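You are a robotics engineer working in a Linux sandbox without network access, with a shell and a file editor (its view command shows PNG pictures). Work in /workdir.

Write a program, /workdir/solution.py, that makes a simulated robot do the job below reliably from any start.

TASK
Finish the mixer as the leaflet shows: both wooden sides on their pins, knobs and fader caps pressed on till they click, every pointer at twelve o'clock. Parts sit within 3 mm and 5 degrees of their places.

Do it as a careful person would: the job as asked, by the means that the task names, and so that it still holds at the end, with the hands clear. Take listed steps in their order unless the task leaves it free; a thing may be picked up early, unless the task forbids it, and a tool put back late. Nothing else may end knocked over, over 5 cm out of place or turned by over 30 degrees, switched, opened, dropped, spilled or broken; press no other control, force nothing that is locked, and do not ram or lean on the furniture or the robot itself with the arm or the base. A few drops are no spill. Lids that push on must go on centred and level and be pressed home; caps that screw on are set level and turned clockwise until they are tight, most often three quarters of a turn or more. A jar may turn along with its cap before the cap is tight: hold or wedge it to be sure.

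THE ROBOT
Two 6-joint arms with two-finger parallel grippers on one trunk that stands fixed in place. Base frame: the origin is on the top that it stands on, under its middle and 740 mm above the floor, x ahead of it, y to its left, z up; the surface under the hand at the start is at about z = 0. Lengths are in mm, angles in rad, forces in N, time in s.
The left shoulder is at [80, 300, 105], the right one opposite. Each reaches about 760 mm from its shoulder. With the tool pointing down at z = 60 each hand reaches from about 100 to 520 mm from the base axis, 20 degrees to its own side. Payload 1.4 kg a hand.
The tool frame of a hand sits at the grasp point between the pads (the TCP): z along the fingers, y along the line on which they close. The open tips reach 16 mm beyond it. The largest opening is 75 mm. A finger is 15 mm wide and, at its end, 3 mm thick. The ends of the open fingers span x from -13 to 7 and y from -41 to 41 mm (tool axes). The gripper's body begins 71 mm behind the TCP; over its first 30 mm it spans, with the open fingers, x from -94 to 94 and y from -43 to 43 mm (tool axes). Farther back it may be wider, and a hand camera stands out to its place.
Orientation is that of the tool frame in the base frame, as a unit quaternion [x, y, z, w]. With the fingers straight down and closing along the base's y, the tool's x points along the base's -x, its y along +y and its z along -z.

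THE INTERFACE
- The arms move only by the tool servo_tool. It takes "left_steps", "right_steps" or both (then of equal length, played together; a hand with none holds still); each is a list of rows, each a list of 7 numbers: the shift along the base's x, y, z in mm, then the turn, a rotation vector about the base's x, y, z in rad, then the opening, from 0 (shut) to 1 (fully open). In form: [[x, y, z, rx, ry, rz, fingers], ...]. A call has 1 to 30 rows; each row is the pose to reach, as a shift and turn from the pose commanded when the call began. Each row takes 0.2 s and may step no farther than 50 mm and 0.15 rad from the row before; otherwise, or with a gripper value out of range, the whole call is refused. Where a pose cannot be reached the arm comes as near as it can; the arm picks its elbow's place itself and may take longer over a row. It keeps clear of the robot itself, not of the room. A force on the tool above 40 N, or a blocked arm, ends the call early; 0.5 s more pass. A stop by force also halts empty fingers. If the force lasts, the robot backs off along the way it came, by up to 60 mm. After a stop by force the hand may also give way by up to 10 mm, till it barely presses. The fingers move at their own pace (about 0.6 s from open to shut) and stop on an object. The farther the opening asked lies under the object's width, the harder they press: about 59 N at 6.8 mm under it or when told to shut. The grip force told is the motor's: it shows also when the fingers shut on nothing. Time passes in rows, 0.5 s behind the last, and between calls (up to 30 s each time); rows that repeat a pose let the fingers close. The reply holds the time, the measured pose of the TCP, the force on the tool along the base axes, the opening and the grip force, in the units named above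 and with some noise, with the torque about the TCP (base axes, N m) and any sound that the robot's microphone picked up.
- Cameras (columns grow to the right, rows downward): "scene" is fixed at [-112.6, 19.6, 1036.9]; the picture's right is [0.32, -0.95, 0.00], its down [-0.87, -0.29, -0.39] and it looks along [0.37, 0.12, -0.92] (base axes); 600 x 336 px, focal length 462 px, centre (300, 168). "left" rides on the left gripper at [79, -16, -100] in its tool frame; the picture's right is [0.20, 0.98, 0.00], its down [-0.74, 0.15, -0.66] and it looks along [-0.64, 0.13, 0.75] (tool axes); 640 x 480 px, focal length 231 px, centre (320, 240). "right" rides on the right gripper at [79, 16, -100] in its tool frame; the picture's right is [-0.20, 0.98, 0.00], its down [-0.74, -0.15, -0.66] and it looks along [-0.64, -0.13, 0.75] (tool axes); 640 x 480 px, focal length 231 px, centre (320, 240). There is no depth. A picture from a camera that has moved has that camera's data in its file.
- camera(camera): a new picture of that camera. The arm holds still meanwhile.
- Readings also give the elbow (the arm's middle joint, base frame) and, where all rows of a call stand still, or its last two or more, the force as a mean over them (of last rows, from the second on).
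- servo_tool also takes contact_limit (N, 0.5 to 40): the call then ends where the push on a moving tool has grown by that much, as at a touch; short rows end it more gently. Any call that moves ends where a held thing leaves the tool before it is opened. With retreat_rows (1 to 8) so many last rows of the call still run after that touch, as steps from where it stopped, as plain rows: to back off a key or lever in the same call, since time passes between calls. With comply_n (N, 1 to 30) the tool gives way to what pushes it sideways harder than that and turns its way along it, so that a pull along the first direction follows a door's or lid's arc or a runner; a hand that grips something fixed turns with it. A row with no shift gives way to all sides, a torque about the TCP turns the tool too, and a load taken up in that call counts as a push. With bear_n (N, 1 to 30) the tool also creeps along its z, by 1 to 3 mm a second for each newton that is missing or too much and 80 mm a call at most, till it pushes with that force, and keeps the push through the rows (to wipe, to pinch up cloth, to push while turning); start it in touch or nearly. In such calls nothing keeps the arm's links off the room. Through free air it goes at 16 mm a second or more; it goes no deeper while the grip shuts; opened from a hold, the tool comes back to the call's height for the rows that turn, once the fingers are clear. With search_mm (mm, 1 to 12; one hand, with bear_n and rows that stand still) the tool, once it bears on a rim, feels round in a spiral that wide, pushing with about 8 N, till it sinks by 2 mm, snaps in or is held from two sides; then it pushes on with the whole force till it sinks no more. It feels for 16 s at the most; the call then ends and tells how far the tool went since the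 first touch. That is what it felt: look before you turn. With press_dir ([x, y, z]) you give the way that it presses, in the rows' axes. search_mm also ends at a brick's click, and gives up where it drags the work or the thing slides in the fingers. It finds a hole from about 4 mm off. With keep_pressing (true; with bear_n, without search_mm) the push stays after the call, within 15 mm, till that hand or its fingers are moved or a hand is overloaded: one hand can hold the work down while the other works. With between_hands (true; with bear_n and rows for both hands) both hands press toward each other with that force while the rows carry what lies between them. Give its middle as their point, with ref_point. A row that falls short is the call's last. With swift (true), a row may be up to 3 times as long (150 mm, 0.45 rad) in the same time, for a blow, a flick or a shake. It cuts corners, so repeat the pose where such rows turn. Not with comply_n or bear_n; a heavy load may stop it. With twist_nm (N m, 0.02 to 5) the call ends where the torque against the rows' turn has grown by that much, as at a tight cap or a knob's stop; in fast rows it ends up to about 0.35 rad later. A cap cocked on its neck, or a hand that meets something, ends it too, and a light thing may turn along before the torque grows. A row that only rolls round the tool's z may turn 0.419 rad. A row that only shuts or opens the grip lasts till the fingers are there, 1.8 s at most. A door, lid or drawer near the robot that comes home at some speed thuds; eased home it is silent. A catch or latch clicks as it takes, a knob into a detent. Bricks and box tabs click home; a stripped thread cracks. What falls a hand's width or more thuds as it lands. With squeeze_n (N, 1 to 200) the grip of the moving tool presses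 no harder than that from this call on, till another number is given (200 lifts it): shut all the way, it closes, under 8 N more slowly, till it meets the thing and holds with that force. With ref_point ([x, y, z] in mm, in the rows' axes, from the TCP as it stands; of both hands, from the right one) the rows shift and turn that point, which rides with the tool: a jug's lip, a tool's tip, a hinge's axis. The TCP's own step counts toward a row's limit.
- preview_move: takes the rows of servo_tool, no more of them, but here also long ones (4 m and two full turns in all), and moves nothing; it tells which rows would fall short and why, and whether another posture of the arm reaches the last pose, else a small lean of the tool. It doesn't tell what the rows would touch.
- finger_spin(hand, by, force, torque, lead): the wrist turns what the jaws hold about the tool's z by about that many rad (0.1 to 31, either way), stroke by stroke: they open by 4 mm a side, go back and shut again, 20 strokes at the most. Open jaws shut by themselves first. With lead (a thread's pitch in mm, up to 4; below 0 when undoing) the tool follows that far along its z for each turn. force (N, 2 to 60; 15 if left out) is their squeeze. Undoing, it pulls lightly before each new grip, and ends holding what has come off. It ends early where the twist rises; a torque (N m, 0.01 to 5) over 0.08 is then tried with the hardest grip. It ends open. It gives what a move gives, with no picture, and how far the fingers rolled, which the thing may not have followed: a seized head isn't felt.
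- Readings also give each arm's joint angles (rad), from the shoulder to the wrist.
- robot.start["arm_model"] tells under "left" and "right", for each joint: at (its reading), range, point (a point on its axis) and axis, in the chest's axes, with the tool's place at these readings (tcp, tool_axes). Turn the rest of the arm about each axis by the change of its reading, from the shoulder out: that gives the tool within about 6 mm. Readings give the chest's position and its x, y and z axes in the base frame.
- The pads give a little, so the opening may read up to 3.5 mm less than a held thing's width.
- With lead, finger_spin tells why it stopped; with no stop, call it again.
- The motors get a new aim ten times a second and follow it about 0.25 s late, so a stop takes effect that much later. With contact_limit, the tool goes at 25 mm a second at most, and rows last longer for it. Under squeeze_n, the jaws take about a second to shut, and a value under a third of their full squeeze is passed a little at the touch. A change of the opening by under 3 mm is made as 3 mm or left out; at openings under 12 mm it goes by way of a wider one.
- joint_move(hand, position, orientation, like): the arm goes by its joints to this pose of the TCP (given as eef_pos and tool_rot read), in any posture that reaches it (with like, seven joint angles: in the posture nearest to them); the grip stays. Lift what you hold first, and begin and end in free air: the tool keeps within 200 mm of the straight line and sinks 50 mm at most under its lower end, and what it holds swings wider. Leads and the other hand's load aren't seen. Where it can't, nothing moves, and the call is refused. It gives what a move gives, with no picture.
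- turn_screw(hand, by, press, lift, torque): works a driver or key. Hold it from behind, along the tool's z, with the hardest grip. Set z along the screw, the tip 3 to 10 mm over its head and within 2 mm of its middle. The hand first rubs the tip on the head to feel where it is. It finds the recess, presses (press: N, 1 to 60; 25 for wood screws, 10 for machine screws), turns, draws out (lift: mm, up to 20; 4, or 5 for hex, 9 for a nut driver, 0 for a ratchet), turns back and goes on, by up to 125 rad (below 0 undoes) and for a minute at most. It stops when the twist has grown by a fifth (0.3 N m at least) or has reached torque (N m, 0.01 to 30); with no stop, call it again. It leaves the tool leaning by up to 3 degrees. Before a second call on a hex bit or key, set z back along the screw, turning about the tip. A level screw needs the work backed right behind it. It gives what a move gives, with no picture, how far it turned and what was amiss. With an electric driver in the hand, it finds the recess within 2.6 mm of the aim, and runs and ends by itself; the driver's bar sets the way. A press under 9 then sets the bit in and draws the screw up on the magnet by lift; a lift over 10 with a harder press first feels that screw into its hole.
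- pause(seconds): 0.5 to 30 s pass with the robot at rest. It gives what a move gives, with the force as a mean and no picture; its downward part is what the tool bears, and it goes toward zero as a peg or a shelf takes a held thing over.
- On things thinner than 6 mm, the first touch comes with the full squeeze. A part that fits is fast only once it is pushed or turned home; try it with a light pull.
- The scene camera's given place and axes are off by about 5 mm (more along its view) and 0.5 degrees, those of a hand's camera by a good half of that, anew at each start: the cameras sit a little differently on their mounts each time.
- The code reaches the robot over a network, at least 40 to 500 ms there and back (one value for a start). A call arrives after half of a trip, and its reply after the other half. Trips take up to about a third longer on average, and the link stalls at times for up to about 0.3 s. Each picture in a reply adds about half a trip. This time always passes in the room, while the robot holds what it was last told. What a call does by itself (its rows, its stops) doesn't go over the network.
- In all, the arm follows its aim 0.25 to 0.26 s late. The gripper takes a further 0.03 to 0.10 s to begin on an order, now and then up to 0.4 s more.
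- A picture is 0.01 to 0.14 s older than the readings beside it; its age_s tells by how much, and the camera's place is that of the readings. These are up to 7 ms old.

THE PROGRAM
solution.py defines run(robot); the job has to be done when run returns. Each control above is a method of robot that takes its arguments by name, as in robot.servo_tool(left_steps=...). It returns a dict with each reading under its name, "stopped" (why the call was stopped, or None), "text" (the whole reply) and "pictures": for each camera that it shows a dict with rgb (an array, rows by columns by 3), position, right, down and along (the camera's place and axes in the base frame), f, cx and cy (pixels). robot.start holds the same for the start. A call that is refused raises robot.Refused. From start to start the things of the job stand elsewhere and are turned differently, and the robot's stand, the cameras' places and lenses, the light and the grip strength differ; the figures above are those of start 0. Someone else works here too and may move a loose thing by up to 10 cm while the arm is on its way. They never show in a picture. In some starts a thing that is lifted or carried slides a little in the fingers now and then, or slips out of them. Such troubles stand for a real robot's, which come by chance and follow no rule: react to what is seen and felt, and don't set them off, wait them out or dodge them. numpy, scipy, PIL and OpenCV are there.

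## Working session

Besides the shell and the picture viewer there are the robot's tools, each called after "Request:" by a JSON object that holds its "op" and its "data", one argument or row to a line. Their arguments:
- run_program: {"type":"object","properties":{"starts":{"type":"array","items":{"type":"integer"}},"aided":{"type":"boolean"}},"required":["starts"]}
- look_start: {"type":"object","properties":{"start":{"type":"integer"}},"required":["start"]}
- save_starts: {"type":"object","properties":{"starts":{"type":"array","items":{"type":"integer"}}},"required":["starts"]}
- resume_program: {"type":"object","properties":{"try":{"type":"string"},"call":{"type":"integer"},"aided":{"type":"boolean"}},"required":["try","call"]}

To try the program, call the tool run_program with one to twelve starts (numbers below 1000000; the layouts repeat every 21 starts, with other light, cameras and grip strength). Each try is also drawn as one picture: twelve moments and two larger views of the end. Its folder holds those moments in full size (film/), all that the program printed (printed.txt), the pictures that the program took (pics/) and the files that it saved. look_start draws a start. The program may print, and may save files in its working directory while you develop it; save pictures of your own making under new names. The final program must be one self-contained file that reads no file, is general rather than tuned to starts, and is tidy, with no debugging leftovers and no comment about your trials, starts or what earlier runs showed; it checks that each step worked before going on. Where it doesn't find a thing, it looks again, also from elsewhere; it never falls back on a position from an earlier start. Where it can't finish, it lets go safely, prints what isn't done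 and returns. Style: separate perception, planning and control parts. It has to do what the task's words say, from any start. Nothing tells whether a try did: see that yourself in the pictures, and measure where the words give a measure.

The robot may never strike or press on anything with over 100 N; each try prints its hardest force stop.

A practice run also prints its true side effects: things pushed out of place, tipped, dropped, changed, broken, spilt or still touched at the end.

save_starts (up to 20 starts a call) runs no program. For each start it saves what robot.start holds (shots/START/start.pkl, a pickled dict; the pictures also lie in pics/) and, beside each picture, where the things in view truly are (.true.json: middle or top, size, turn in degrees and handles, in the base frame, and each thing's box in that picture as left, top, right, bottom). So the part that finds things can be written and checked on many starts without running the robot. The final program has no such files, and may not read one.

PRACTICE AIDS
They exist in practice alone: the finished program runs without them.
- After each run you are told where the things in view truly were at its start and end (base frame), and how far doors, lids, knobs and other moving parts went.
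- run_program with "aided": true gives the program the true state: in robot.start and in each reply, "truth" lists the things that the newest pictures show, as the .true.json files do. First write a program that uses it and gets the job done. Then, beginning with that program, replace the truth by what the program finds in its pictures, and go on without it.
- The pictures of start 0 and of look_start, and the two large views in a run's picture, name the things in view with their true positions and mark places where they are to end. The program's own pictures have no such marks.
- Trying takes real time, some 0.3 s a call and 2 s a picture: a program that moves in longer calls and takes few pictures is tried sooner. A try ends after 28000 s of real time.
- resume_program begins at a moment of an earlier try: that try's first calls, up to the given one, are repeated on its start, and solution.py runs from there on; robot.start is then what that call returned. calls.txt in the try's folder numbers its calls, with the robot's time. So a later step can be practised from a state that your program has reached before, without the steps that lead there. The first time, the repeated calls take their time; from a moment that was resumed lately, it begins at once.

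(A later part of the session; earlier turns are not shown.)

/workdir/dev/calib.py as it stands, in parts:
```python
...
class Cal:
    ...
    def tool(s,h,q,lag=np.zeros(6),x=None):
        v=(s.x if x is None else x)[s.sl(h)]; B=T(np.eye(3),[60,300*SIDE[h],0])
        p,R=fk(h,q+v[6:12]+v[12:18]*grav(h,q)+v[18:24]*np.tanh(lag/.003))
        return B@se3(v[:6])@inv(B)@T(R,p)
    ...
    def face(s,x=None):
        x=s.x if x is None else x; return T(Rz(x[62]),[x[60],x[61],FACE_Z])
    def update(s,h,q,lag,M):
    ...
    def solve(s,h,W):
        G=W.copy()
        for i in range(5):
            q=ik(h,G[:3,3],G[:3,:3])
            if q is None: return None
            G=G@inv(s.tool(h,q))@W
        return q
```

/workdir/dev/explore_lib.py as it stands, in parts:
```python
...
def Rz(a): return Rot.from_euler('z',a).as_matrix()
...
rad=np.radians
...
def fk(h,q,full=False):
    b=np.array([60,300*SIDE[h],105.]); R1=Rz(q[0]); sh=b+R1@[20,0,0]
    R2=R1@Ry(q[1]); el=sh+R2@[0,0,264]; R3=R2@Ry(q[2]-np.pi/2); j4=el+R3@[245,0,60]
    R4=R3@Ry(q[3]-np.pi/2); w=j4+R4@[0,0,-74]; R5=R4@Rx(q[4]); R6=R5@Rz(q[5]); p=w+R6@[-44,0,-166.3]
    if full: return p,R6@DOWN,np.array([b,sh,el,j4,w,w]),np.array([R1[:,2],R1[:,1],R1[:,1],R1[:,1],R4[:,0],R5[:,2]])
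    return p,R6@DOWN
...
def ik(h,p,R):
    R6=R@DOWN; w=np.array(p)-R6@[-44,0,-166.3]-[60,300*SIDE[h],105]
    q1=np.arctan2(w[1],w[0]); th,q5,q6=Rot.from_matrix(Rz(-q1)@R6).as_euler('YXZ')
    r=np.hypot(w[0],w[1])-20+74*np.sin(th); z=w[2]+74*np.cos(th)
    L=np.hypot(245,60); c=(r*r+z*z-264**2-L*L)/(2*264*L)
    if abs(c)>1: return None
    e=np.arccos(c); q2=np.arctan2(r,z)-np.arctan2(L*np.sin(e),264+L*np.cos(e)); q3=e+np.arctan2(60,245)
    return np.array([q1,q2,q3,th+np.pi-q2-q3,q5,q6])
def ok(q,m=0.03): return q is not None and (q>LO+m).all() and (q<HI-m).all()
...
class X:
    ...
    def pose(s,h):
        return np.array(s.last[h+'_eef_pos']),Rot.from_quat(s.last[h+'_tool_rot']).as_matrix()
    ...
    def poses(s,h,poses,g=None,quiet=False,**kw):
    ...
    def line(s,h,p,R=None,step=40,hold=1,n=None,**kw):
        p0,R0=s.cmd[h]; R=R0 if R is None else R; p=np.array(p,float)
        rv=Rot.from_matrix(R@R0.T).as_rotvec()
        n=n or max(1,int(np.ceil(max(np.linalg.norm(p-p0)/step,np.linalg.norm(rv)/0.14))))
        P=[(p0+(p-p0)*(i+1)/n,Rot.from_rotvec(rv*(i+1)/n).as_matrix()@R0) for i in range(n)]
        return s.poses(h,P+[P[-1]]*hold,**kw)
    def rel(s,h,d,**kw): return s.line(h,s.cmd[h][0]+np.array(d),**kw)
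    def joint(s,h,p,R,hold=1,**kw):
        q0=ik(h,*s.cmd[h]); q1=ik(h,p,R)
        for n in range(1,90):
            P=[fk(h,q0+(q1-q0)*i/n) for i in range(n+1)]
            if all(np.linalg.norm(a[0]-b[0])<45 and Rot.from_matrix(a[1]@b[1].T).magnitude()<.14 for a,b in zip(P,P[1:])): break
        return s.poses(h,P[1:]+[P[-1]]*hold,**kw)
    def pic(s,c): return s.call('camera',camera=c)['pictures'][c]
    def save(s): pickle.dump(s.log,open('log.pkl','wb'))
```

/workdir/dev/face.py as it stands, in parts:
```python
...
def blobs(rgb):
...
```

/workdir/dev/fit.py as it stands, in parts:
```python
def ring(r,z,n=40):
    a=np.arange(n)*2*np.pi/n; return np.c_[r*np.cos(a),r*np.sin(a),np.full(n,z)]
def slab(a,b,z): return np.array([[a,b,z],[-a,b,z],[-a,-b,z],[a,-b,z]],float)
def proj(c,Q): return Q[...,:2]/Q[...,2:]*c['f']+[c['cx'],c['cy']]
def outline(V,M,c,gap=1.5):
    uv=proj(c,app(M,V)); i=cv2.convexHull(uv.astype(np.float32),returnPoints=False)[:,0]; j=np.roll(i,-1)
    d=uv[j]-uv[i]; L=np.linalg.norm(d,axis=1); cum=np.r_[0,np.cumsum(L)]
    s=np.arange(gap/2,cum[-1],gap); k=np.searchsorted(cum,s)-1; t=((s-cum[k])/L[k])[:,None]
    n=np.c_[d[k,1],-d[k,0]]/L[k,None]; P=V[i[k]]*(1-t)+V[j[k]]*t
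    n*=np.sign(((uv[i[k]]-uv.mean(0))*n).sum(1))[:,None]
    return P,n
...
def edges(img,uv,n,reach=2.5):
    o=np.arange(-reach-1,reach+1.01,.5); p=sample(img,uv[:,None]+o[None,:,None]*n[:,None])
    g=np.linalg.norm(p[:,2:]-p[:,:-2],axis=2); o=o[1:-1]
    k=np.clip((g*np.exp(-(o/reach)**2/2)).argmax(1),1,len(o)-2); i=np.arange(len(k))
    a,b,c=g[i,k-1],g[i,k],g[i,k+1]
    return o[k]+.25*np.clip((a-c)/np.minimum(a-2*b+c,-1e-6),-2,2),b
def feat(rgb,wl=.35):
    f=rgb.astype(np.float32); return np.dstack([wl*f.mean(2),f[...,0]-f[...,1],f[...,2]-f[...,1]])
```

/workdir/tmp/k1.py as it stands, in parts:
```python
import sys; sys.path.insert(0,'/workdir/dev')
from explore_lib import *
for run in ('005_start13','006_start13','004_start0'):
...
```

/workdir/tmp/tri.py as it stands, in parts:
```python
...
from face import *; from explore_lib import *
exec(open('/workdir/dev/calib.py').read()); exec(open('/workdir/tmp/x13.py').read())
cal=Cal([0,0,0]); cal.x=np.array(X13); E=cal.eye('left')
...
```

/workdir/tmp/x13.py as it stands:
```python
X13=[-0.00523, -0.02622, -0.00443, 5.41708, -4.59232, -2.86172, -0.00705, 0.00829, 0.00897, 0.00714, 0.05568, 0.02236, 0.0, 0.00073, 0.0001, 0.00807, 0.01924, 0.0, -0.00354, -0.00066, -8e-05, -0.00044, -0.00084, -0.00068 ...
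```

```bash
cd /workdir; cat runs/008_start13/printed.txt | head -70
```

```text
l at [301.2 250.6 108.4] lag [ 1.2  0.6 -1.6] dq [ 7. 14. -6.  3. -7. -7.] F [2.9, 0.7, 0.0] op 75.0  1.4 
still [ 6.5 13.9 -6.1  2.6 -6.8 -6.6]
still [ 6.5 13.9 -6.1  2.6 -6.8 -6.6]
still [ 6.5 13.5 -5.7  2.6 -6.8 -6.6]
still [ 6.1 13.6 -5.4  2.2 -6.8 -6.2]
d1 [ 1.6 -0.2  4.7 -0.2 -0.2 -2.4] [-1.13  0.58 -0.96] 3.4
d1 [ 3.4  3.3 -1.7  0.4 -2.  -0.5] [ 0.48  0.46 -0.32] 3.3
d1 [ 0.1 -1.1  2.  -3.2 -2.   3. ] [ 0.27 -0.47 -0.27] 3.4
d1 [ 3.7  4.2 -1.6  0.9 -2.6 -2.2] [ 0.31  0.54 -0.52] 3.4
d2 [-1.1  3.9 -0.2  1.6 -1.1 -1. ] [-0.4  -0.35 -0.75] 5.0
d2 [ 1.5  5.3 -3.4  0.2 -3.7 -8.3] [ 0.74  0.   -0.38] 4.9
d2 [ 1.   1.6 -3.4  4.5 -3.4 -2.9] [-0.26 -0.18  0.62] 5.0
d2 [-0.6  2.3 -5.9  5.6 -2.  -1. ] [ 0.08 -0.46  0.99] 5.0
d3 [ 1.   5.6 -2.7  2.2  0.8 -5.6] [ 0.19  0.58 -0.61] 5.8
d3 [ 3.2  5.8  1.5 -1.9 -3.3 -2.7] [ 0.13  0.32 -1.62] 5.8
d3 [ 3.2  1.4  2.2 -1.3 -1.  -5.8] [-0.2   0.89 -0.81] 5.7
d3 [ 4.2  5.6 -5.1  3.7 -2.1 -5.9] [0.51 0.84 0.  ] 5.8
d4 [ 1.   6.4 -2.7 -0.7  2.3 -0.4] [ 0.97  0.53 -0.93] 6.6
d4 [-2.   1.1  1.2 -1.   1.  -2.2] [-0.17 -0.21 -0.56] 6.6
d4 [ 0.3 -0.7  1.  -2.2 -0.5 -1.5] [ 0.23  0.02 -0.15] 6.6
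d4 [ 2.7  2.2  2.3  0.5 -3.1 -4.5] [-0.71  0.39 -0.89] 6.5
db 0 [-2.5 -1.8 -2.7  3.4  1.7 -0.8] [-0.27 -0.28  1.06]
db 1 [ 2.   4.6  1.5 -1.  -2.3  4.7] [ 0.03 -0.08 -1.34]
db 2 [-0.6 -0.7 -3.7  2.5  4.7 -5.7] [0.33 0.82 0.96]
db 0 [ 1.9  7.1  3.8 -4.3 -2.1  2.4] [ 0.11  0.01 -2.5 ]
db 1 [-1.7 -4.5  0.2  3.1  5.  -2. ] [-0.79  0.61  1.  ]
db 2 [ 3.7  0.4  1.3 -1.1 -5.1  0.7] [ 0.01  0.01 -0.3 ]
db 0 [ 2.8  2.5 -4.9 -1.6  2.1  1.1] [1.84 0.8  0.39]
db 1 [-2.9  0.9 -0.   3.1 -2.9 -2.2] [-0.96 -1.   -0.01]
db 2 [ 2.   0.8 -0.  -1.8  4.1  2.9] [ 0.64  1.   -0.31]
db 0 [-2.7 -0.5  0.6  2.6 -1.5 -4.4] [-1.02 -0.61  0.11]
db 1 [ 2.6 -0.8  1.4 -3.9  5.5  4.4] [ 0.88  1.29 -0.39]
db 2 [-2.9  0.2  0.5 -2.  -1.5  0.8] [ 0.18 -1.01 -0.19]
db 0 [  2.1   7.9 -10.9   8.1   0.7  -1.4] [0.93 0.61 0.83]
db 1 [-3.1  4.5 -1.2  0.9 -4.3 -0.2] [-0.07 -1.49 -0.67]
db 2 [ 2.9  4.  -0.6  0.8  0.7 -2.2] [ 0.13  0.91 -0.77]
db 0 [-1.3  0.5  9.1 -5.6 -1.3  3.5] [-1.04 -0.54 -2.24]
db 1 [ 3.2  3.7 -6.4  5.7  3.7 -0.1] [0.56 1.36 0.66]
db 2 [-3.5  2.5 -1.2 -1.3 -0.3  1.6] [ 0.46 -1.04 -0.34]
int 0 [ 0.63  0.02 -0.29]
int 1 [ 0.63  0.12 -0.29]
int 2 [ 0.43  0.42 -0.09]
int 3 [-0.57  0.52  0.01]
int 4 [-0.57  0.42  0.01]
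int 0 [-0.2  -0.85  0.98]
int 1 [ 0.3  -0.05  0.98]
int 2 [0.6  0.35 0.98]
int 3 [0.9  0.25 0.98]
int 4 [ 0.3   0.15 -0.02]
int 0 [-0.18 -0.13 -1.84]
int 1 [-0.48 -0.13 -1.64]
int 2 [-1.08  0.27 -1.44]
int 3 [ 0.92 -0.33  1.16]
int 4 [ 1.12 -0.33  1.16]
int 0 [-1.7   0.37 -0.28]
int 1 [ 0.1  -0.23  0.42]
int 2 [ 0.2  -0.03  0.32]
int 3 [ 0.3  -0.03  0.32]
int 4 [ 0.3  -0.03  0.32]
136.4 [-1.9 -0.8 -0.4]
137.3 [2.7 1.4 0.5]
138.1 [ 0.7  1.4 -0.2]
clock: 138.1
left_eef_pos: [281.7, 251.4, 109.8]
left_tool_rot: [-0.174, 0.985, 0.001, -0.003]
left_wrist_force: [1.5, 0.5, 0.7]
left_torque: [0.02, 0.01, -0.02]
left_opening: 75.0
left_grasp_force: 0
{'stopped': None, 'text': 'left hand would fall short: row 1 (row 1: joint 4 at its end (1 is at the shoulder); short by 716.0 mm and 0.0 rad; no clear posture reaches the last pose from here)', 'left hand would fall short': 'row 1 (row 1: joint 4 at its end (1 is at the shoulder); short by 716.0 mm and 0.0 rad; no clear posture reaches the last pose from here)', 'truth': [{'name': 'mixer', 'centre': [281.0, -14.0, 31.0], 'size': [245.0, 190.0, 61.0], 'yaw': -84.0, 'tilt': 0, 'foot_top_z': [0.0, 61.0]}, {'name': 'walnut side panel', 'centre': [326.0, 150.0, 27.0], 'size': [16.0, 190.0, 54.0], 'yaw': -88.0, 'tilt': 0, 'foot_top_z': [0.0, 54.0]}, {'name': 'walnut side panel', 'centre': [296.0, -181.0, 27.0], 'size': [16.0, 190.0, 54.0], 'yaw': -88.0, 'tilt': 0, 'foot_top_z': [0.0, 54.0]}, {'name': 'red mixer knob', 'centre': [198.0, 171.0, 9.0], 'size': [17.0, 17.0, 18.0], 'yaw': -165.0, 'tilt': 0, 'foot_top_z': [0.0, 18.0]}, {'name': 'red mixer knob', 'centre': [296.0, -292.0, 9.0], 'size': [17.0, 17.0, 18.0], 'yaw': -104.0, 'tilt': 0, 'foot_top_z': [0.0, 18.0]}, {'name': 'red mixer knob', 'centre': [402.0, 292.0, 9.0], 'size': [17.0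, 17.0, 18.0], 'yaw': -167.0, 'tilt': 0, 'foot_top_z': [0.0, 18.0]}, {'name': 'red mixer knob', 'centre': [88.0, -105.0, 9.0], 'size': [17.0, 17.0, 18.0], 'yaw': 160.0, 'tilt': 0, 'foot_top_z': [0.0, 18.0]}, {'name': 'blue mixer knob', 'centre': [195.0, 225.0, 9.0], 'size': [17.0, 17.0, 18.0], 'yaw': 72.0, 'tilt': 0, 'foot_top_z': [0.0, 18.0]}, {'name': 'blue mixer knob', 'centre': [377.0, -222.0, 9.0], 'size': [17.0, 17.0, 18.0], 'yaw': -49.0, 'tilt': 0, 'foot_top_z': [0.0, 18.0]}, {'name': 'blue mixer knob', 'centre': [245.0, -312.0, 9.0], 'size': [17.0, 17.0, 18.0], 'yaw': 23.0, 'tilt': 0, 'foot_top_z': [0.0, 18.0]}, {'name': 'blue mixer knob', 'centre': [461.0, 218.0, 9.0], 'size': [17.0, 17.0, 18.0], 'yaw': -176.0, 'tilt': 0, 'foot_top_z': [0.0, 18.0]}, {'name': 'yellow mixer knob', 'centre': [298.0, -243.0, 9.0], 'size': [23.0, 23.0, 18.0], 'yaw': -48.0, 'tilt': 0, 'foot_top_z': [0.0, 18.0]}, {'name': 'white fader cap', 'centre': [237.0, 240.0, 7.0], 'size': [14.0, 24.0, 14.0], 'yaw': 162.0, 'tilt': 0, 'foot_top_z': [0.0, 14.0]}, {'name': 'white fader cap', 'centre': [386.0, -353.0, 7.0], 'size': [14.0, 24.0, 14.0], 'yaw': 158.0, 'tilt': 0, 'foot_top_z': [0.0, 14.0]}, {'name': 'white fader cap', 'centre': [398.0, 211.0, 7.0], 'size': [14.0, 24.0, 14.0], 'yaw': 37.0, 'tilt': 0, 'foot_top_z': [0.0, 14.0]}, {'name': 'white fader cap', 'centre': [341.0, -294.0, 7.0], 'size': [14.0, 24.0, 14.0], 'yaw': -23.0, 'tilt': 0, 'foot_top_z': [0.0, 14.0]}], 'pictures': {}}
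```

```bash
cd /workdir; cat > dev/xlib.py <<'E'
for f in ('explore_lib','face','calib','fit'): exec(open(f'/workdir/dev/{f}.py').read())
exec(open('/workdir/tmp/x13.py').read())
def knobV(r=8.5): return np.vstack([ring(r+.1,0),ring(r-.8,17.2),ring(r-1.6,18)])
CAPV=np.vstack([slab(7,12,0),slab(6.5,11.5,13.4),slab(5.9,10.9,14)])
PANV=np.vstack([slab(8,95,0),slab(8,95,52.5),slab(6.5,93.5,54)])
def fit_pose(V,M,c,img,sd,its=(4,4,3,2,2,1.5),keep=None):
    # sd: prior in part frame (rx,ry,rz,x,y,z)
    x=np.zeros(6); sd=np.array(sd,float)
    for reach in its:
        Mx=M@se3(x); P,n=outline(V,Mx,c); uv=proj(c,app(Mx,P))
        k=(uv>5).all(1)&(uv<[635,475]).all(1)
        if keep is not None: k&=keep(uv,P)
        P,n,uv=P[k],n[k],uv[k]; o,g=edges(img,uv,n,reach)
        J=np.stack([((proj(c,app(M@se3(x+1e-4*e),P))-uv)*n).sum(1)/1e-4 for e in np.eye(6)],1)
        w0=np.clip(g/15,0,1)**2; dx=np.zeros(6)
        for i in range(4):
            w=w0/(1+((o-J@dx)/(reach/(1+i)/1.5))**2)/.6**2
            dx=np.linalg.solve(J.T@(J*w[:,None])+np.diag(sd**-2.),J.T@(w*o)-x/sd**2)
        x+=dx
    return M@se3(x),x,np.median(abs(o))
class Y(X):
    def setup(s):
        s.cal=Cal([281,-14,rad(-84)]); s.cal.x=np.array(X13); s.cal.P*=.02
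    def Q(s,h): return ik(h,s.pose(h)[0],fk(h,s.q(h))[1])
    def lag(s,h): return ik(h,*s.cmd[h])-s.Q(h)
    def W(s,h): return s.cal.tool(h,s.Q(h),s.lag(h))
    def cmdpose(s,h,W):
        q=s.cal.solve(h,W)
        if not ok(q,0): print('UNREACH',h,W[:3,3],q)
        return fk(h,q)
    def go(s,h,W,j=False,**kw): return (s.joint if j else s.line)(h,*s.cmdpose(h,W),**kw)
    def fine(s,h,W,n=5,tol=.4):
        for i in range(n):
            A=s.W(h); e=W[:3,3]-A[:3,3]; r=Rot.from_matrix(W[:3,:3]@A[:3,:3].T)
            if np.linalg.norm(e[:2])<tol and abs(e[2])<1 and r.magnitude()<.012: break
            s.line(h,s.cmd[h][0]+e,Rot.from_rotvec(r.as_rotvec()*.6).as_matrix()@s.cmd[h][1],quiet=True)
        print(' fine',i,e,r.as_rotvec()*1000)
    def look(s,h):
        c=s.pic(h); M=inv(s.W(h)@s.cal.eye(h))@s.cal.face()
        B=blobs(c['rgb']); xy=(B-[c['cx'],c['cy']])/c['f']
        M,sc,k=icp(M,xy,cKDTree(xy),c['f'],(3,3,2.5,2,1.5,1,.5,.5))
        r=s.cal.update(h,s.Q(h),s.lag(h),M) if sc>15 else 0
        print(' look',round(sc),k.sum(),r*np.array([1,1,1,1e3,1e3,1e3])); return c,M
    def pick(s,h,V,P,grip,wl=.35,op=.5):
        # P: part pose in the world; grip: tool pose in part frame
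        up=lambda z:T(np.eye(3),[0,0,z]); G=P@grip
        s.go(h,up(125-G[2,3])@G,True,g=op,quiet=True); s.go(h,up(20)@G,quiet=True)
        c=s.pic(h); C=s.W(h)@s.cal.eye(h); M,x,r=fit_pose(V,inv(C)@P,c,feat(c['rgb'],wl),[1e-4,1e-4,.02,3,3,1e-2]); P=C@M; print(' table',x,r)
        G=P@grip; s.go(h,G,step=10,quiet=True); s.fine(h,G)
        s.rel(h,[0,0,0],g=0,hold=2); M0=inv(s.W(h)@s.cal.eye(h))@P
        s.go(h,up(125-G[2,3])@G,quiet=True)
        c=s.pic(h); M,x,r=fit_pose(V,M0,c,feat(c['rgb'],wl),[.003,.003,.02,2,2,1e-2]); print(' held',x,r,'in tool',(s.cal.eye(h)@M)[:3,3])
        return M
    def rep(s,h,M,S):
        E=inv(S)@s.W(h)@s.cal.eye(h)@M; r=s.last
        extra={k:v for k,v in r.items() if not k.startswith(('left_','right_','chest','left j','right j')) and k not in('text','truth','pictures','clock') and v}
        print('  part',E[:3,3].round(1),np.degrees(Rot.from_matrix(E[:3,:3]).as_rotvec()).round(1),'lagz',round(s.pose(h)[0][2]-s.cmd[h][0][2],1),'F',r[h+'_wrist_force'],r[h+'_opening'],r['clock'],extra or '')
        return E
    def over(s,h,M,S,z,off=(0,0),j=True):
        G=lambda z:S@T(np.eye(3),[*off,z])@inv(s.cal.eye(h)@M)
        if j: s.go(h,G(z+25),True,quiet=True)
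        s.go(h,G(z),step=12,quiet=True); s.look(h); s.fine(h,G(z)); s.rep(h,M,S)
def at(x,y,z,yaw=0): return T(Rz(rad(yaw)),[x,y,z])
E
cat > solution.py <<'E'
exec(open('/workdir/dev/xlib.py').read())
def run(robot):
    x=Y(robot); x.setup(); h='left'
    try:
        x.go(h,T(tool(-30,5),[340,120,125]),True); x.look(h)
        V=knobV(); M=x.pick(h,V,at(402,292,0,-167),T(tool(90),[0,0,19]))
        S=x.cal.face()@at(-82,68,0)
        x.over(h,M,S,18)
        for off in ((2.5,0),(0,1.8),(-1.2,0)):
            print('off',off); x.over(h,M,S,16,off,j=False)
            for i in range(6):
                x.rel(h,[0,0,-2.5],quiet=True); E=x.rep(h,M,S)
                if E[2,3]<8 or x.last[h+'_wrist_force'][2]>9: break
            x.pic(h); x.rel(h,[0,0,22],quiet=True)
        x.over(h,M,S,16,j=False)
        for i in range(22):
            r=x.rel(h,[0,0,-2.5],quiet=True); E=x.rep(h,M,S)
            if r['stopped'] or r[h+'_wrist_force'][2]>30: break
        x.pic(h)
        x.go(h,x.W(h)); x.rep(h,M,S)
        x.line(h,x.cmd[h][0],Rz(.2)@x.cmd[h][1]); x.rep(h,M,S); print(x.last['left_torque']); x.pic(h)
        x.rel(h,[0,0,0],g=.4,hold=2); x.rel(h,[0,0,30]); x.look(h)
    finally: x.save()
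E
```

```text
(no output)
```

Request:
{"op": "run_program", "data": {
  "starts": [13]
}}

```text
start 13: the program ran to its end; ended at 96 s after 103 calls; force stops 0; side effects: none; picture: runs/009_start13/film.png
truly, at the start (base frame, mm): mixer middle [281.0, -14.0, 31.0], turned -84.0 degrees; walnut side panel middle [326.0, 150.0, 27.0], turned -88.0 degrees; walnut side panel middle [296.0, -181.0, 27.0], turned -88.0 degrees; red mixer knob middle [198.0, 171.0, 9.0], turned -165.0 degrees; red mixer knob middle [296.0, -292.0, 9.0], turned -104.0 degrees; red mixer knob middle [402.0, 292.0, 9.0], turned -167.0 degrees; red mixer knob middle [88.0, -105.0, 9.0], turned 160.0 degrees; blue mixer knob middle [195.0, 225.0, 9.0], turned 72.0 degrees; blue mixer knob middle [377.0, -222.0, 9.0], turned -49.0 degrees; blue mixer knob middle [245.0, -312.0, 9.0], turned 23.0 degrees; blue mixer knob middle [461.0, 218.0, 9.0], turned -176.0 degrees; yellow mixer knob middle [298.0, -243.0, 9.0], turned -48.0 degrees; white fader cap middle [237.0, 240.0, 7.0], turned 162.0 degrees; white fader cap middle [386.0, -353.0, 7.0], turned 158.0 degrees; white fader cap middle [398.0, 211.0, 7.0], turned 37.0 degrees; white fader cap middle [341.0, -294.0, 7.0], turned -23.0 degrees
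truly, at the end (base frame, mm): mixer middle [281.0, -14.0, 31.0], turned -84.0 degrees; walnut side panel middle [326.0, 150.0, 27.0], turned -88.0 degrees; walnut side panel middle [296.0, -181.0, 27.0], turned -88.0 degrees; red mixer knob middle [198.0, 171.0, 9.0], turned -165.0 degrees; red mixer knob middle [296.0, -292.0, 9.0], turned -104.0 degrees; red mixer knob middle [340.0, 75.0, 59.0], turned -84.0 degrees; red mixer knob middle [88.0, -105.0, 9.0], turned 160.0 degrees; blue mixer knob middle [195.0, 225.0, 9.0], turned 72.0 degrees; blue mixer knob middle [377.0, -222.0, 9.0], turned -49.0 degrees; blue mixer knob middle [245.0, -312.0, 9.0], turned 23.0 degrees; yellow mixer knob middle [298.0, -243.0, 9.0], turned -48.0 degrees; white fader cap middle [237.0, 240.0, 7.0], turned 162.0 degrees; white fader cap middle [386.0, -353.0, 7.0], turned 158.0 degrees; white fader cap middle [398.0, 211.0, 7.0], turned 37.0 degrees; white fader cap middle [341.0, -294.0, 7.0], turned -23.0 degrees; green fader cap middle [327.0, 213.0, 7.0], turned -108.0 degrees
-0.1 -0.3 14.4] [-0.1  0.2 -0. ] lagz 2.1 F [0.8, -1.1, 0.6] 16.0 70.4 
  part [-0.8 -0.7 12.1] [-0.1  0.2  0. ] lagz 2.2 F [0.9, -0.9, 1.0] 16.0 71.3 
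  part [-0.8 -0.5 10.2] [-0.1  0.2  0.1] lagz 2.8 F [0.8, -1.4, 1.3] 16.0 72.3 
  part [-0.7 -0.3  9.2] [-0.2  0.3  0.1] lagz 4.4 F [-1.0, -1.2, 0.4] 16.0 73.3 
  part [-0.9 -0.6  5.6] [-0.2  0.3  0.1] lagz 3.2 F [-0.1, -1.4, 1.6] 16.0 74.3 
  part [-1.  -0.4  3.4] [-0.2  0.3 -0.1] lagz 3.5 F [1.2, -0.6, 2.1] 16.0 75.3 
  part [-1.  -0.3  3.2] [-0.1  0.2 -0.1] lagz 5.8 F [0.5, -1.5, 3.7] 16.0 76.2 
  part [-0.8 -0.5  3.1] [-0.1  0.2 -0.1] lagz 8.2 F [2.0, -2.0, 5.6] 16.0 77.2 
  part [-0.7 -0.5  2.9] [-0.1  0.1 -0.1] lagz 10.5 F [3.3, -2.0, 7.3] 16.0 78.2 
  part [-0.7 -0.6  1.7] [0.  0.1 0. ] lagz 11.8 F [3.1, -2.8, 9.3] 16.0 79.2 {'heard': 'snap'}
  part [-0.6 -0.7  1.5] [ 0.2 -0.1  0. ] lagz 14.1 F [2.8, -2.4, 6.9] 16.0 80.2 
  part [-0.6 -0.6  1.3] [ 0.2 -0.3  0.2] lagz 16.5 F [2.9, -2.1, 10.5] 16.0 81.1 
  part [-0.7 -0.5  1.2] [ 0.1 -0.2  0.1] lagz 18.8 F [3.2, -1.7, 11.1] 16.0 82.1 
  part [-0.4 -0.3  0.9] [ 0.3 -0.6  0.1] lagz 21.1 F [3.5, -0.9, 10.9] 16.0 83.1 
  part [-0.3 -0.4  0.8] [ 0.6 -0.8  0.1] lagz 23.5 F [3.3, -0.3, 12.6] 16.0 84.1 
  part [-0.2 -0.5  0.6] [ 0.6 -0.8  0. ] lagz 25.8 F [3.7, -1.8, 14.0] 16.0 85.0 
  part [-0.1 -0.6  0.4] [ 0.7 -1.   0.2] lagz 28.1 F [2.6, -0.6, 14.6] 16.0 86.0 
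  part [-0.3 -0.7  0.4] [ 0.8 -1.   0. ] lagz 30.6 F [3.1, -1.3, 15.5] 16.0 87.0 
  part [-0.6 -0.4  0.2] [ 0.8 -1.   0.1] lagz 32.9 F [1.8, -0.9, 17.5] 16.0 88.0 
  part [-0.6 -0.3  0. ] [ 0.9 -1.1  0.2] lagz 35.2 F [2.2, -1.5, 18.5] 16.0 89.0 
  part [-0.6 -0.3 -0.2] [ 0.9 -1.3  0.2] lagz 37.5 F [3.2, -0.4, 20.7] 16.0 90.0 
  part [-0.5 -0.4 -0.3] [ 1.  -1.4  0.2] lagz 39.9 F [2.9, -1.6, 21.2] 16.0 91.0 
l at [335.6  71.1  70.9] lag [-0.528 -0.453  2.027] dq [-1. -3. -3.  6.  1.  3.] F [0.6, -0.1, 0.9] op 16.0  92.2 
  part [ 0.3 -1.5  1.8] [ 1.  -1.4  0.2] lagz 2.0 F [0.6, -0.1, 0.9] 16.0 92.2 
l at [337.   72.2  71. ] lag [0.872 0.647 2.127] dq [ -7.   4. -16.  11.  12. -46.] F [1.7, -1.9, 3.4] op 16.0  93.4 
  part [-0.7  0.1  1.5] [ 2.3 -1.2  8.4] lagz 2.1 F [1.7, -1.9, 3.4] 16.0 93.4 
[0.26, -0.04, -0.36]
l at [335.4  71.2  68.6] lag [-0.728 -0.353 -0.273] dq [-7.  4. -6.  6. 12. -7.] F [1.8, -0.5, 0.6] op 29.9  94.9 
l at [334.5  71.5  90.5] lag [-1.628 -0.053 -8.373] dq [ -8.  14.  13. -10.  12.  -4.] F [-1.3, 1.1, -1.6] op 29.9  95.9 
 look 90 94 [-0.802 -0.919  0.171  0.908 -0.482 -2.389]
```

```bash
cd /workdir; cat runs/009_start13/printed.txt | head -90
```

```text
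l at [340.5 117.8 123.2] lag [ 1.726 -0.178 -3.223] dq [ -0.  18. -10.   5.   7.   2.] F [2.4, -0.8, -0.2] op 75.0  1.8 
 look 127 139 [-0.649 -1.51   0.053 -1.573 -0.418 -2.857]
 table [-0.     0.     0.     0.269 -0.929  0.   ] 0.275229275226593
 fine 4 [ 0.578 -2.052  1.762] [ 1.25  -8.591 -4.285]
l at [402.8 290.4  16.5] lag [-1.843  1.89  -2.584] dq [ 3.  4.  8. -3.  2. -1.] F [-1.1, 0.7, 0.0] op 16.0  13.2 
 held [-0.     0.     0.    -0.693  0.375  0.   ] 0.3755045384168625 in tool [-1.129  0.461 17.82 ]
 look 93 97 [ 0.68   0.867 -0.121 -0.358 -2.2    0.986]
 fine 4 [ 0.23   0.451 -0.875] [ 2.307 -0.936 -1.142]
  part [ 0.3  0.  18.9] [-0.1 -0.1  0.1] lagz 0.4 F [-2.4, 1.8, -1.4] 16.0 24.3 
off (2.5, 0)
 look 92 96 [ 0.511  0.698 -0.113 -0.431  0.541  0.966]
 fine 4 [0.312 0.845 1.017] [2.791 1.114 3.186]
  part [ 3.4 -0.7 15. ] [-0.  -0.1 -0.2] lagz 2.8 F [-1.0, 1.7, 0.5] 16.0 30.4 
  part [ 3.4 -0.7 14.9] [-0.  -0.1 -0.2] lagz 5.2 F [0.3, 0.7, 1.7] 16.0 31.4 
  part [ 2.9 -1.6 12.7] [-0.2  0.  -0.2] lagz 5.5 F [1.5, 0.2, 2.0] 16.0 32.4 
  part [ 3.  -1.6 12.6] [-0.1 -0.  -0.2] lagz 7.9 F [2.7, -1.0, 4.8] 16.0 33.3 
  part [ 3.  -1.6 12.5] [-0.1 -0.  -0.2] lagz 10.3 F [3.0, -1.5, 6.5] 16.0 34.3 
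  part [ 3.  -1.6 12.2] [ 0.  -0.1 -0.2] lagz 12.5 F [3.9, -1.8, 8.5] 16.0 35.3 
  part [ 3.1 -1.5 12. ] [ 0.1 -0.1  0.1] lagz 14.8 F [3.2, -1.5, 9.8] 16.0 36.2 
off (0, 1.8)
 look 92 96 [-0.137  0.183 -0.144 -0.36  -0.082  1.227]
 fine 4 [-1.791 -0.275 -1.673] [ 4.505  3.462 -0.33 ]
  part [-0.1  3.9 17.7] [ 0.1 -0.3 -0.1] lagz 3.1 F [-0.8, 0.4, 0.6] 16.0 43.4 
  part [-0.2  4.1 16.5] [ 0.2 -0.3 -0.1] lagz 4.4 F [1.8, -0.7, 2.3] 16.0 44.4 
  part [-0.2  3.5 14.2] [ 0.1 -0.3 -0.1] lagz 4.6 F [-0.2, -0.3, 1.1] 16.0 45.3 
  part [ 0.3  4.5 12.9] [ 0.4 -0.5 -0.1] lagz 5.8 F [0.5, -0.3, 1.5] 16.0 46.3 
  part [ 0.4  4.3 12.6] [ 0.4 -0.4 -0.1] lagz 8.0 F [1.5, -1.4, 4.7] 16.0 47.3 
  part [ 0.5  4.2 12.4] [ 0.4 -0.4  0. ] lagz 10.3 F [2.9, -1.8, 6.7] 16.0 48.3 
  part [ 0.5  4.1 12.2] [ 0.7 -0.7 -0.1] lagz 12.6 F [0.3, 0.0, 7.2] 16.0 49.2 
off (-1.2, 0)
 look 90 94 [ 0.175  0.454  0.1   -3.02  -1.404  0.608]
 fine 4 [1.584 1.105 0.299] [-5.314  0.03   2.33 ]
  part [-0.5 -1.2 15.5] [0.1 0.3 0. ] lagz 0.2 F [-2.0, 1.9, -1.3] 16.0 56.4 
  part [ 0.1  0.1 15.2] [0.3 0.1 0. ] lagz 2.4 F [0.4, -0.1, -0.1] 16.0 57.4 
  part [ 1.4  0.8 14.9] [ 0.6 -0.1  0. ] lagz 4.6 F [-0.6, -0.1, 1.9] 16.0 58.3 
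  part [ 1.5  1.2 12.9] [ 0.6 -0.1  0. ] lagz 5.1 F [1.2, -0.7, 3.8] 16.0 59.3 
  part [ 1.4  1.3 12.8] [ 0.6 -0.1  0. ] lagz 7.4 F [0.4, -1.0, 4.0] 16.0 60.3 
  part [ 2.1  0.7 12.4] [ 0.8 -0.3 -0.1] lagz 9.6 F [-1.2, -0.2, 5.2] 16.0 61.3 
  part [ 1.7  1.2 12.4] [ 0.7 -0.4  0. ] lagz 12.1 F [2.0, -1.5, 7.4] 16.0 62.2 
 look 92 96 [ 0.532  0.991 -0.155 -2.523  0.223  2.097]
 fine 4 [-0.862  1.217  0.008] [0.225 3.122 0.213]
  part [ 1.   0.8 16.1] [ 0.1  0.  -0. ] lagz 1.4 F [0.1, -0.7, 1.3] 16.0 69.4 
  part [-0.1 -0.3 14.4] [-0.1  0.2 -0. ] lagz 2.1 F [0.8, -1.1, 0.6] 16.0 70.4 
  part [-0.8 -0.7 12.1] [-0.1  0.2  0. ] lagz 2.2 F [0.9, -0.9, 1.0] 16.0 71.3 
  part [-0.8 -0.5 10.2] [-0.1  0.2  0.1] lagz 2.8 F [0.8, -1.4, 1.3] 16.0 72.3 
  part [-0.7 -0.3  9.2] [-0.2  0.3  0.1] lagz 4.4 F [-1.0, -1.2, 0.4] 16.0 73.3 
  part [-0.9 -0.6  5.6] [-0.2  0.3  0.1] lagz 3.2 F [-0.1, -1.4, 1.6] 16.0 74.3 
  part [-1.  -0.4  3.4] [-0.2  0.3 -0.1] lagz 3.5 F [1.2, -0.6, 2.1] 16.0 75.3 
  part [-1.  -0.3  3.2] [-0.1  0.2 -0.1] lagz 5.8 F [0.5, -1.5, 3.7] 16.0 76.2 
  part [-0.8 -0.5  3.1] [-0.1  0.2 -0.1] lagz 8.2 F [2.0, -2.0, 5.6] 16.0 77.2 
  part [-0.7 -0.5  2.9] [-0.1  0.1 -0.1] lagz 10.5 F [3.3, -2.0, 7.3] 16.0 78.2 
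  part [-0.7 -0.6  1.7] [0.  0.1 0. ] lagz 11.8 F [3.1, -2.8, 9.3] 16.0 79.2 {'heard': 'snap'}
  part [-0.6 -0.7  1.5] [ 0.2 -0.1  0. ] lagz 14.1 F [2.8, -2.4, 6.9] 16.0 80.2 
  part [-0.6 -0.6  1.3] [ 0.2 -0.3  0.2] lagz 16.5 F [2.9, -2.1, 10.5] 16.0 81.1 
  part [-0.7 -0.5  1.2] [ 0.1 -0.2  0.1] lagz 18.8 F [3.2, -1.7, 11.1] 16.0 82.1 
  part [-0.4 -0.3  0.9] [ 0.3 -0.6  0.1] lagz 21.1 F [3.5, -0.9, 10.9] 16.0 83.1 
  part [-0.3 -0.4  0.8] [ 0.6 -0.8  0.1] lagz 23.5 F [3.3, -0.3, 12.6] 16.0 84.1 
  part [-0.2 -0.5  0.6] [ 0.6 -0.8  0. ] lagz 25.8 F [3.7, -1.8, 14.0] 16.0 85.0 
  part [-0.1 -0.6  0.4] [ 0.7 -1.   0.2] lagz 28.1 F [2.6, -0.6, 14.6] 16.0 86.0 
  part [-0.3 -0.7  0.4] [ 0.8 -1.   0. ] lagz 30.6 F [3.1, -1.3, 15.5] 16.0 87.0 
  part [-0.6 -0.4  0.2] [ 0.8 -1.   0.1] lagz 32.9 F [1.8, -0.9, 17.5] 16.0 88.0 
  part [-0.6 -0.3  0. ] [ 0.9 -1.1  0.2] lagz 35.2 F [2.2, -1.5, 18.5] 16.0 89.0 
  part [-0.6 -0.3 -0.2] [ 0.9 -1.3  0.2] lagz 37.5 F [3.2, -0.4, 20.7] 16.0 90.0 
  part [-0.5 -0.4 -0.3] [ 1.  -1.4  0.2] lagz 39.9 F [2.9, -1.6, 21.2] 16.0 91.0 
l at [335.6  71.1  70.9] lag [-0.528 -0.453  2.027] dq [-1. -3. -3.  6.  1.  3.] F [0.6, -0.1, 0.9] op 16.0  92.2 
  part [ 0.3 -1.5  1.8] [ 1.  -1.4  0.2] lagz 2.0 F [0.6, -0.1, 0.9] 16.0 92.2 
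l at [337.   72.2  71. ] lag [0.872 0.647 2.127] dq [ -7.   4. -16.  11.  12. -46.] F [1.7, -1.9, 3.4] op 16.0  93.4 
  part [-0.7  0.1  1.5] [ 2.3 -1.2  8.4] lagz 2.1 F [1.7, -1.9, 3.4] 16.0 93.4 
[0.26, -0.04, -0.36]
l at [335.4  71.2  68.6] lag [-0.728 -0.353 -0.273] dq [-7.  4. -6.  6. 12. -7.] F [1.8, -0.5, 0.6] op 29.9  94.9 
l at [334.5  71.5  90.5] lag [-1.628 -0.053 -8.373] dq [ -8.  14.  13. -10.  12.  -4.] F [-1.3, 1.1, -1.6] op 29.9  95.9 
 look 90 94 [-0.802 -0.919  0.171  0.908 -0.482 -2.389]
```

```bash
cd /workdir; cat > solution.py <<'E'
exec(open('/workdir/dev/xlib.py').read())
def run(robot):
    x=Y(robot); x.setup(); h='left'; rng=np.random.default_rng(1); out=[]
    tr=[t for t in robot.start['truth'] if t['name']=='mixer'][0]
    def qs(L,**kw): return x.poses(h,[fk(h,q) for q in L],quiet=True,**kw)
    try:
        x.joint(h,np.array([tr['centre'][0]+20,tr['centre'][1]+50,120.]),tool(-20,0)); q0=ik(h,*x.cmd[h])
        for k in range(50):
            qt=q0+rng.normal(size=6)*.007*(1 if k%10<7 else 2.5)
            qc=ik(h,*x.cmd[h]); qs([(qc+qt)/2,qt,qt]); c=x.pic(h)
            out.append((qt,x.Q(h),c,x.last[h+'_wrist_force'],x.last[h+'_torque']))
    finally: pickle.dump((tr,out),open('out.pkl','wb'))
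E
```

```text
(no output)
```

Request:
{"op": "run_program", "data": {
  "starts": [13,0],
  "aided": true
}}

```text
start 13: the program ran to its end; ended at 67 s after 101 calls; force stops 0; side effects: none; picture: runs/010_start13/film.png
truly, at the start (base frame, mm): mixer middle [281.0, -14.0, 31.0], turned -84.0 degrees; walnut side panel middle [326.0, 150.0, 27.0], turned -88.0 degrees; walnut side panel middle [296.0, -181.0, 27.0], turned -88.0 degrees; red mixer knob middle [198.0, 171.0, 9.0], turned -165.0 degrees; red mixer knob middle [296.0, -292.0, 9.0], turned -104.0 degrees; red mixer knob middle [402.0, 292.0, 9.0], turned -167.0 degrees; red mixer knob middle [88.0, -105.0, 9.0], turned 160.0 degrees; blue mixer knob middle [195.0, 225.0, 9.0], turned 72.0 degrees; blue mixer knob middle [377.0, -222.0, 9.0], turned -49.0 degrees; blue mixer knob middle [245.0, -312.0, 9.0], turned 23.0 degrees; blue mixer knob middle [461.0, 218.0, 9.0], turned -176.0 degrees; yellow mixer knob middle [298.0, -243.0, 9.0], turned -48.0 degrees; white fader cap middle [237.0, 240.0, 7.0], turned 162.0 degrees; white fader cap middle [386.0, -353.0, 7.0], turned 158.0 degrees; white fader cap middle [398.0, 211.0, 7.0], turned 37.0 degrees; white fader cap middle [341.0, -294.0, 7.0], turned -23.0 degrees
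truly, at the end (base frame, mm): mixer middle [281.0, -14.0, 31.0], turned -84.0 degrees; walnut side panel middle [326.0, 150.0, 27.0], turned -88.0 degrees; walnut side panel middle [296.0, -181.0, 27.0], turned -88.0 degrees; red mixer knob middle [198.0, 171.0, 9.0], turned -165.0 degrees; red mixer knob middle [296.0, -292.0, 9.0], turned -104.0 degrees; red mixer knob middle [402.0, 292.0, 9.0], turned -167.0 degrees; red mixer knob middle [88.0, -105.0, 9.0], turned 160.0 degrees; blue mixer knob middle [195.0, 225.0, 9.0], turned 72.0 degrees; blue mixer knob middle [377.0, -222.0, 9.0], turned -49.0 degrees; blue mixer knob middle [245.0, -312.0, 9.0], turned 23.0 degrees; blue mixer knob middle [461.0, 218.0, 9.0], turned -176.0 degrees; yellow mixer knob middle [298.0, -243.0, 9.0], turned -48.0 degrees; white fader cap middle [237.0, 240.0, 7.0], turned 162.0 degrees; white fader cap middle [386.0, -353.0, 7.0], turned 158.0 degrees; white fader cap middle [398.0, 211.0, 7.0], turned 37.0 degrees; white fader cap middle [341.0, -294.0, 7.0], turned -23.0 degrees
l at [302.9  35.9 122.1] lag [ 1.9 -0.1  2.1] dq [  9.  -1.  -7.  -1. -11.  -9.] F [0.2, 0.1, -1.0] op 75.0  2.2

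start 0: the program ran to its end; ended at 65 s after 101 calls; force stops 0; side effects: none; picture: runs/010_start0/film.png
truly, at the start (base frame, mm): mixer middle [351.0, 87.0, 31.0], turned -89.0 degrees; walnut side panel middle [294.0, 243.0, 27.0], turned -90.0 degrees; walnut side panel middle [197.0, -29.0, 27.0], turned -175.0 degrees; red mixer knob middle [276.0, 321.0, 9.0], turned 143.0 degrees; red mixer knob middle [265.0, -239.0, 9.0], turned 38.0 degrees; red mixer knob middle [419.0, 375.0, 9.0], turned 169.0 degrees; red mixer knob middle [124.0, -181.0, 9.0], turned 9.0 degrees; blue mixer knob middle [339.0, 361.0, 9.0], turned -157.0 degrees; blue mixer knob middle [462.0, -94.0, 9.0], turned -134.0 degrees; blue mixer knob middle [332.0, -238.0, 9.0], turned 19.0 degrees; blue mixer knob middle [371.0, 314.0, 9.0], turned 164.0 degrees; yellow mixer knob middle [276.0, -102.0, 9.0], turned -39.0 degrees; white fader cap middle [185.0, 433.0, 7.0], turned 145.0 degrees; white fader cap middle [392.0, -222.0, 7.0], turned 157.0 degrees; white fader cap middle [167.0, 240.0, 7.0], turned -101.0 degrees; white fader cap middle [403.0, -101.0, 7.0], turned 80.0 degrees
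truly, at the end (base frame, mm): mixer middle [351.0, 87.0, 31.0], turned -89.0 degrees; walnut side panel middle [294.0, 243.0, 27.0], turned -90.0 degrees; walnut side panel middle [197.0, -29.0, 27.0], turned -175.0 degrees; red mixer knob middle [265.0, -239.0, 9.0], turned 38.0 degrees; red mixer knob middle [419.0, 375.0, 9.0], turned 169.0 degrees; red mixer knob middle [124.0, -181.0, 9.0], turned 9.0 degrees; blue mixer knob middle [339.0, 361.0, 9.0], turned -157.0 degrees; blue mixer knob middle [462.0, -94.0, 9.0], turned -134.0 degrees; blue mixer knob middle [332.0, -238.0, 9.0], turned 19.0 degrees; blue mixer knob middle [371.0, 314.0, 9.0], turned 164.0 degrees; yellow mixer knob middle [276.0, -102.0, 9.0], turned -39.0 degrees; white fader cap middle [185.0, 433.0, 7.0], turned 145.0 degrees; white fader cap middle [392.0, -222.0, 7.0], turned 157.0 degrees; white fader cap middle [167.0, 240.0, 7.0], turned -101.0 degrees; white fader cap middle [403.0, -101.0, 7.0], turned 80.0 degrees; green fader cap middle [468.0, 273.0, 7.0], turned -122.0 degrees
l at [368.6 138.9 121.9] lag [-2.4  1.9  1.9] dq [  5. -11.   9.   3.  -9.  -9.] F [-4.5, 1.6, -1.9] op 75.0  1.6
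```

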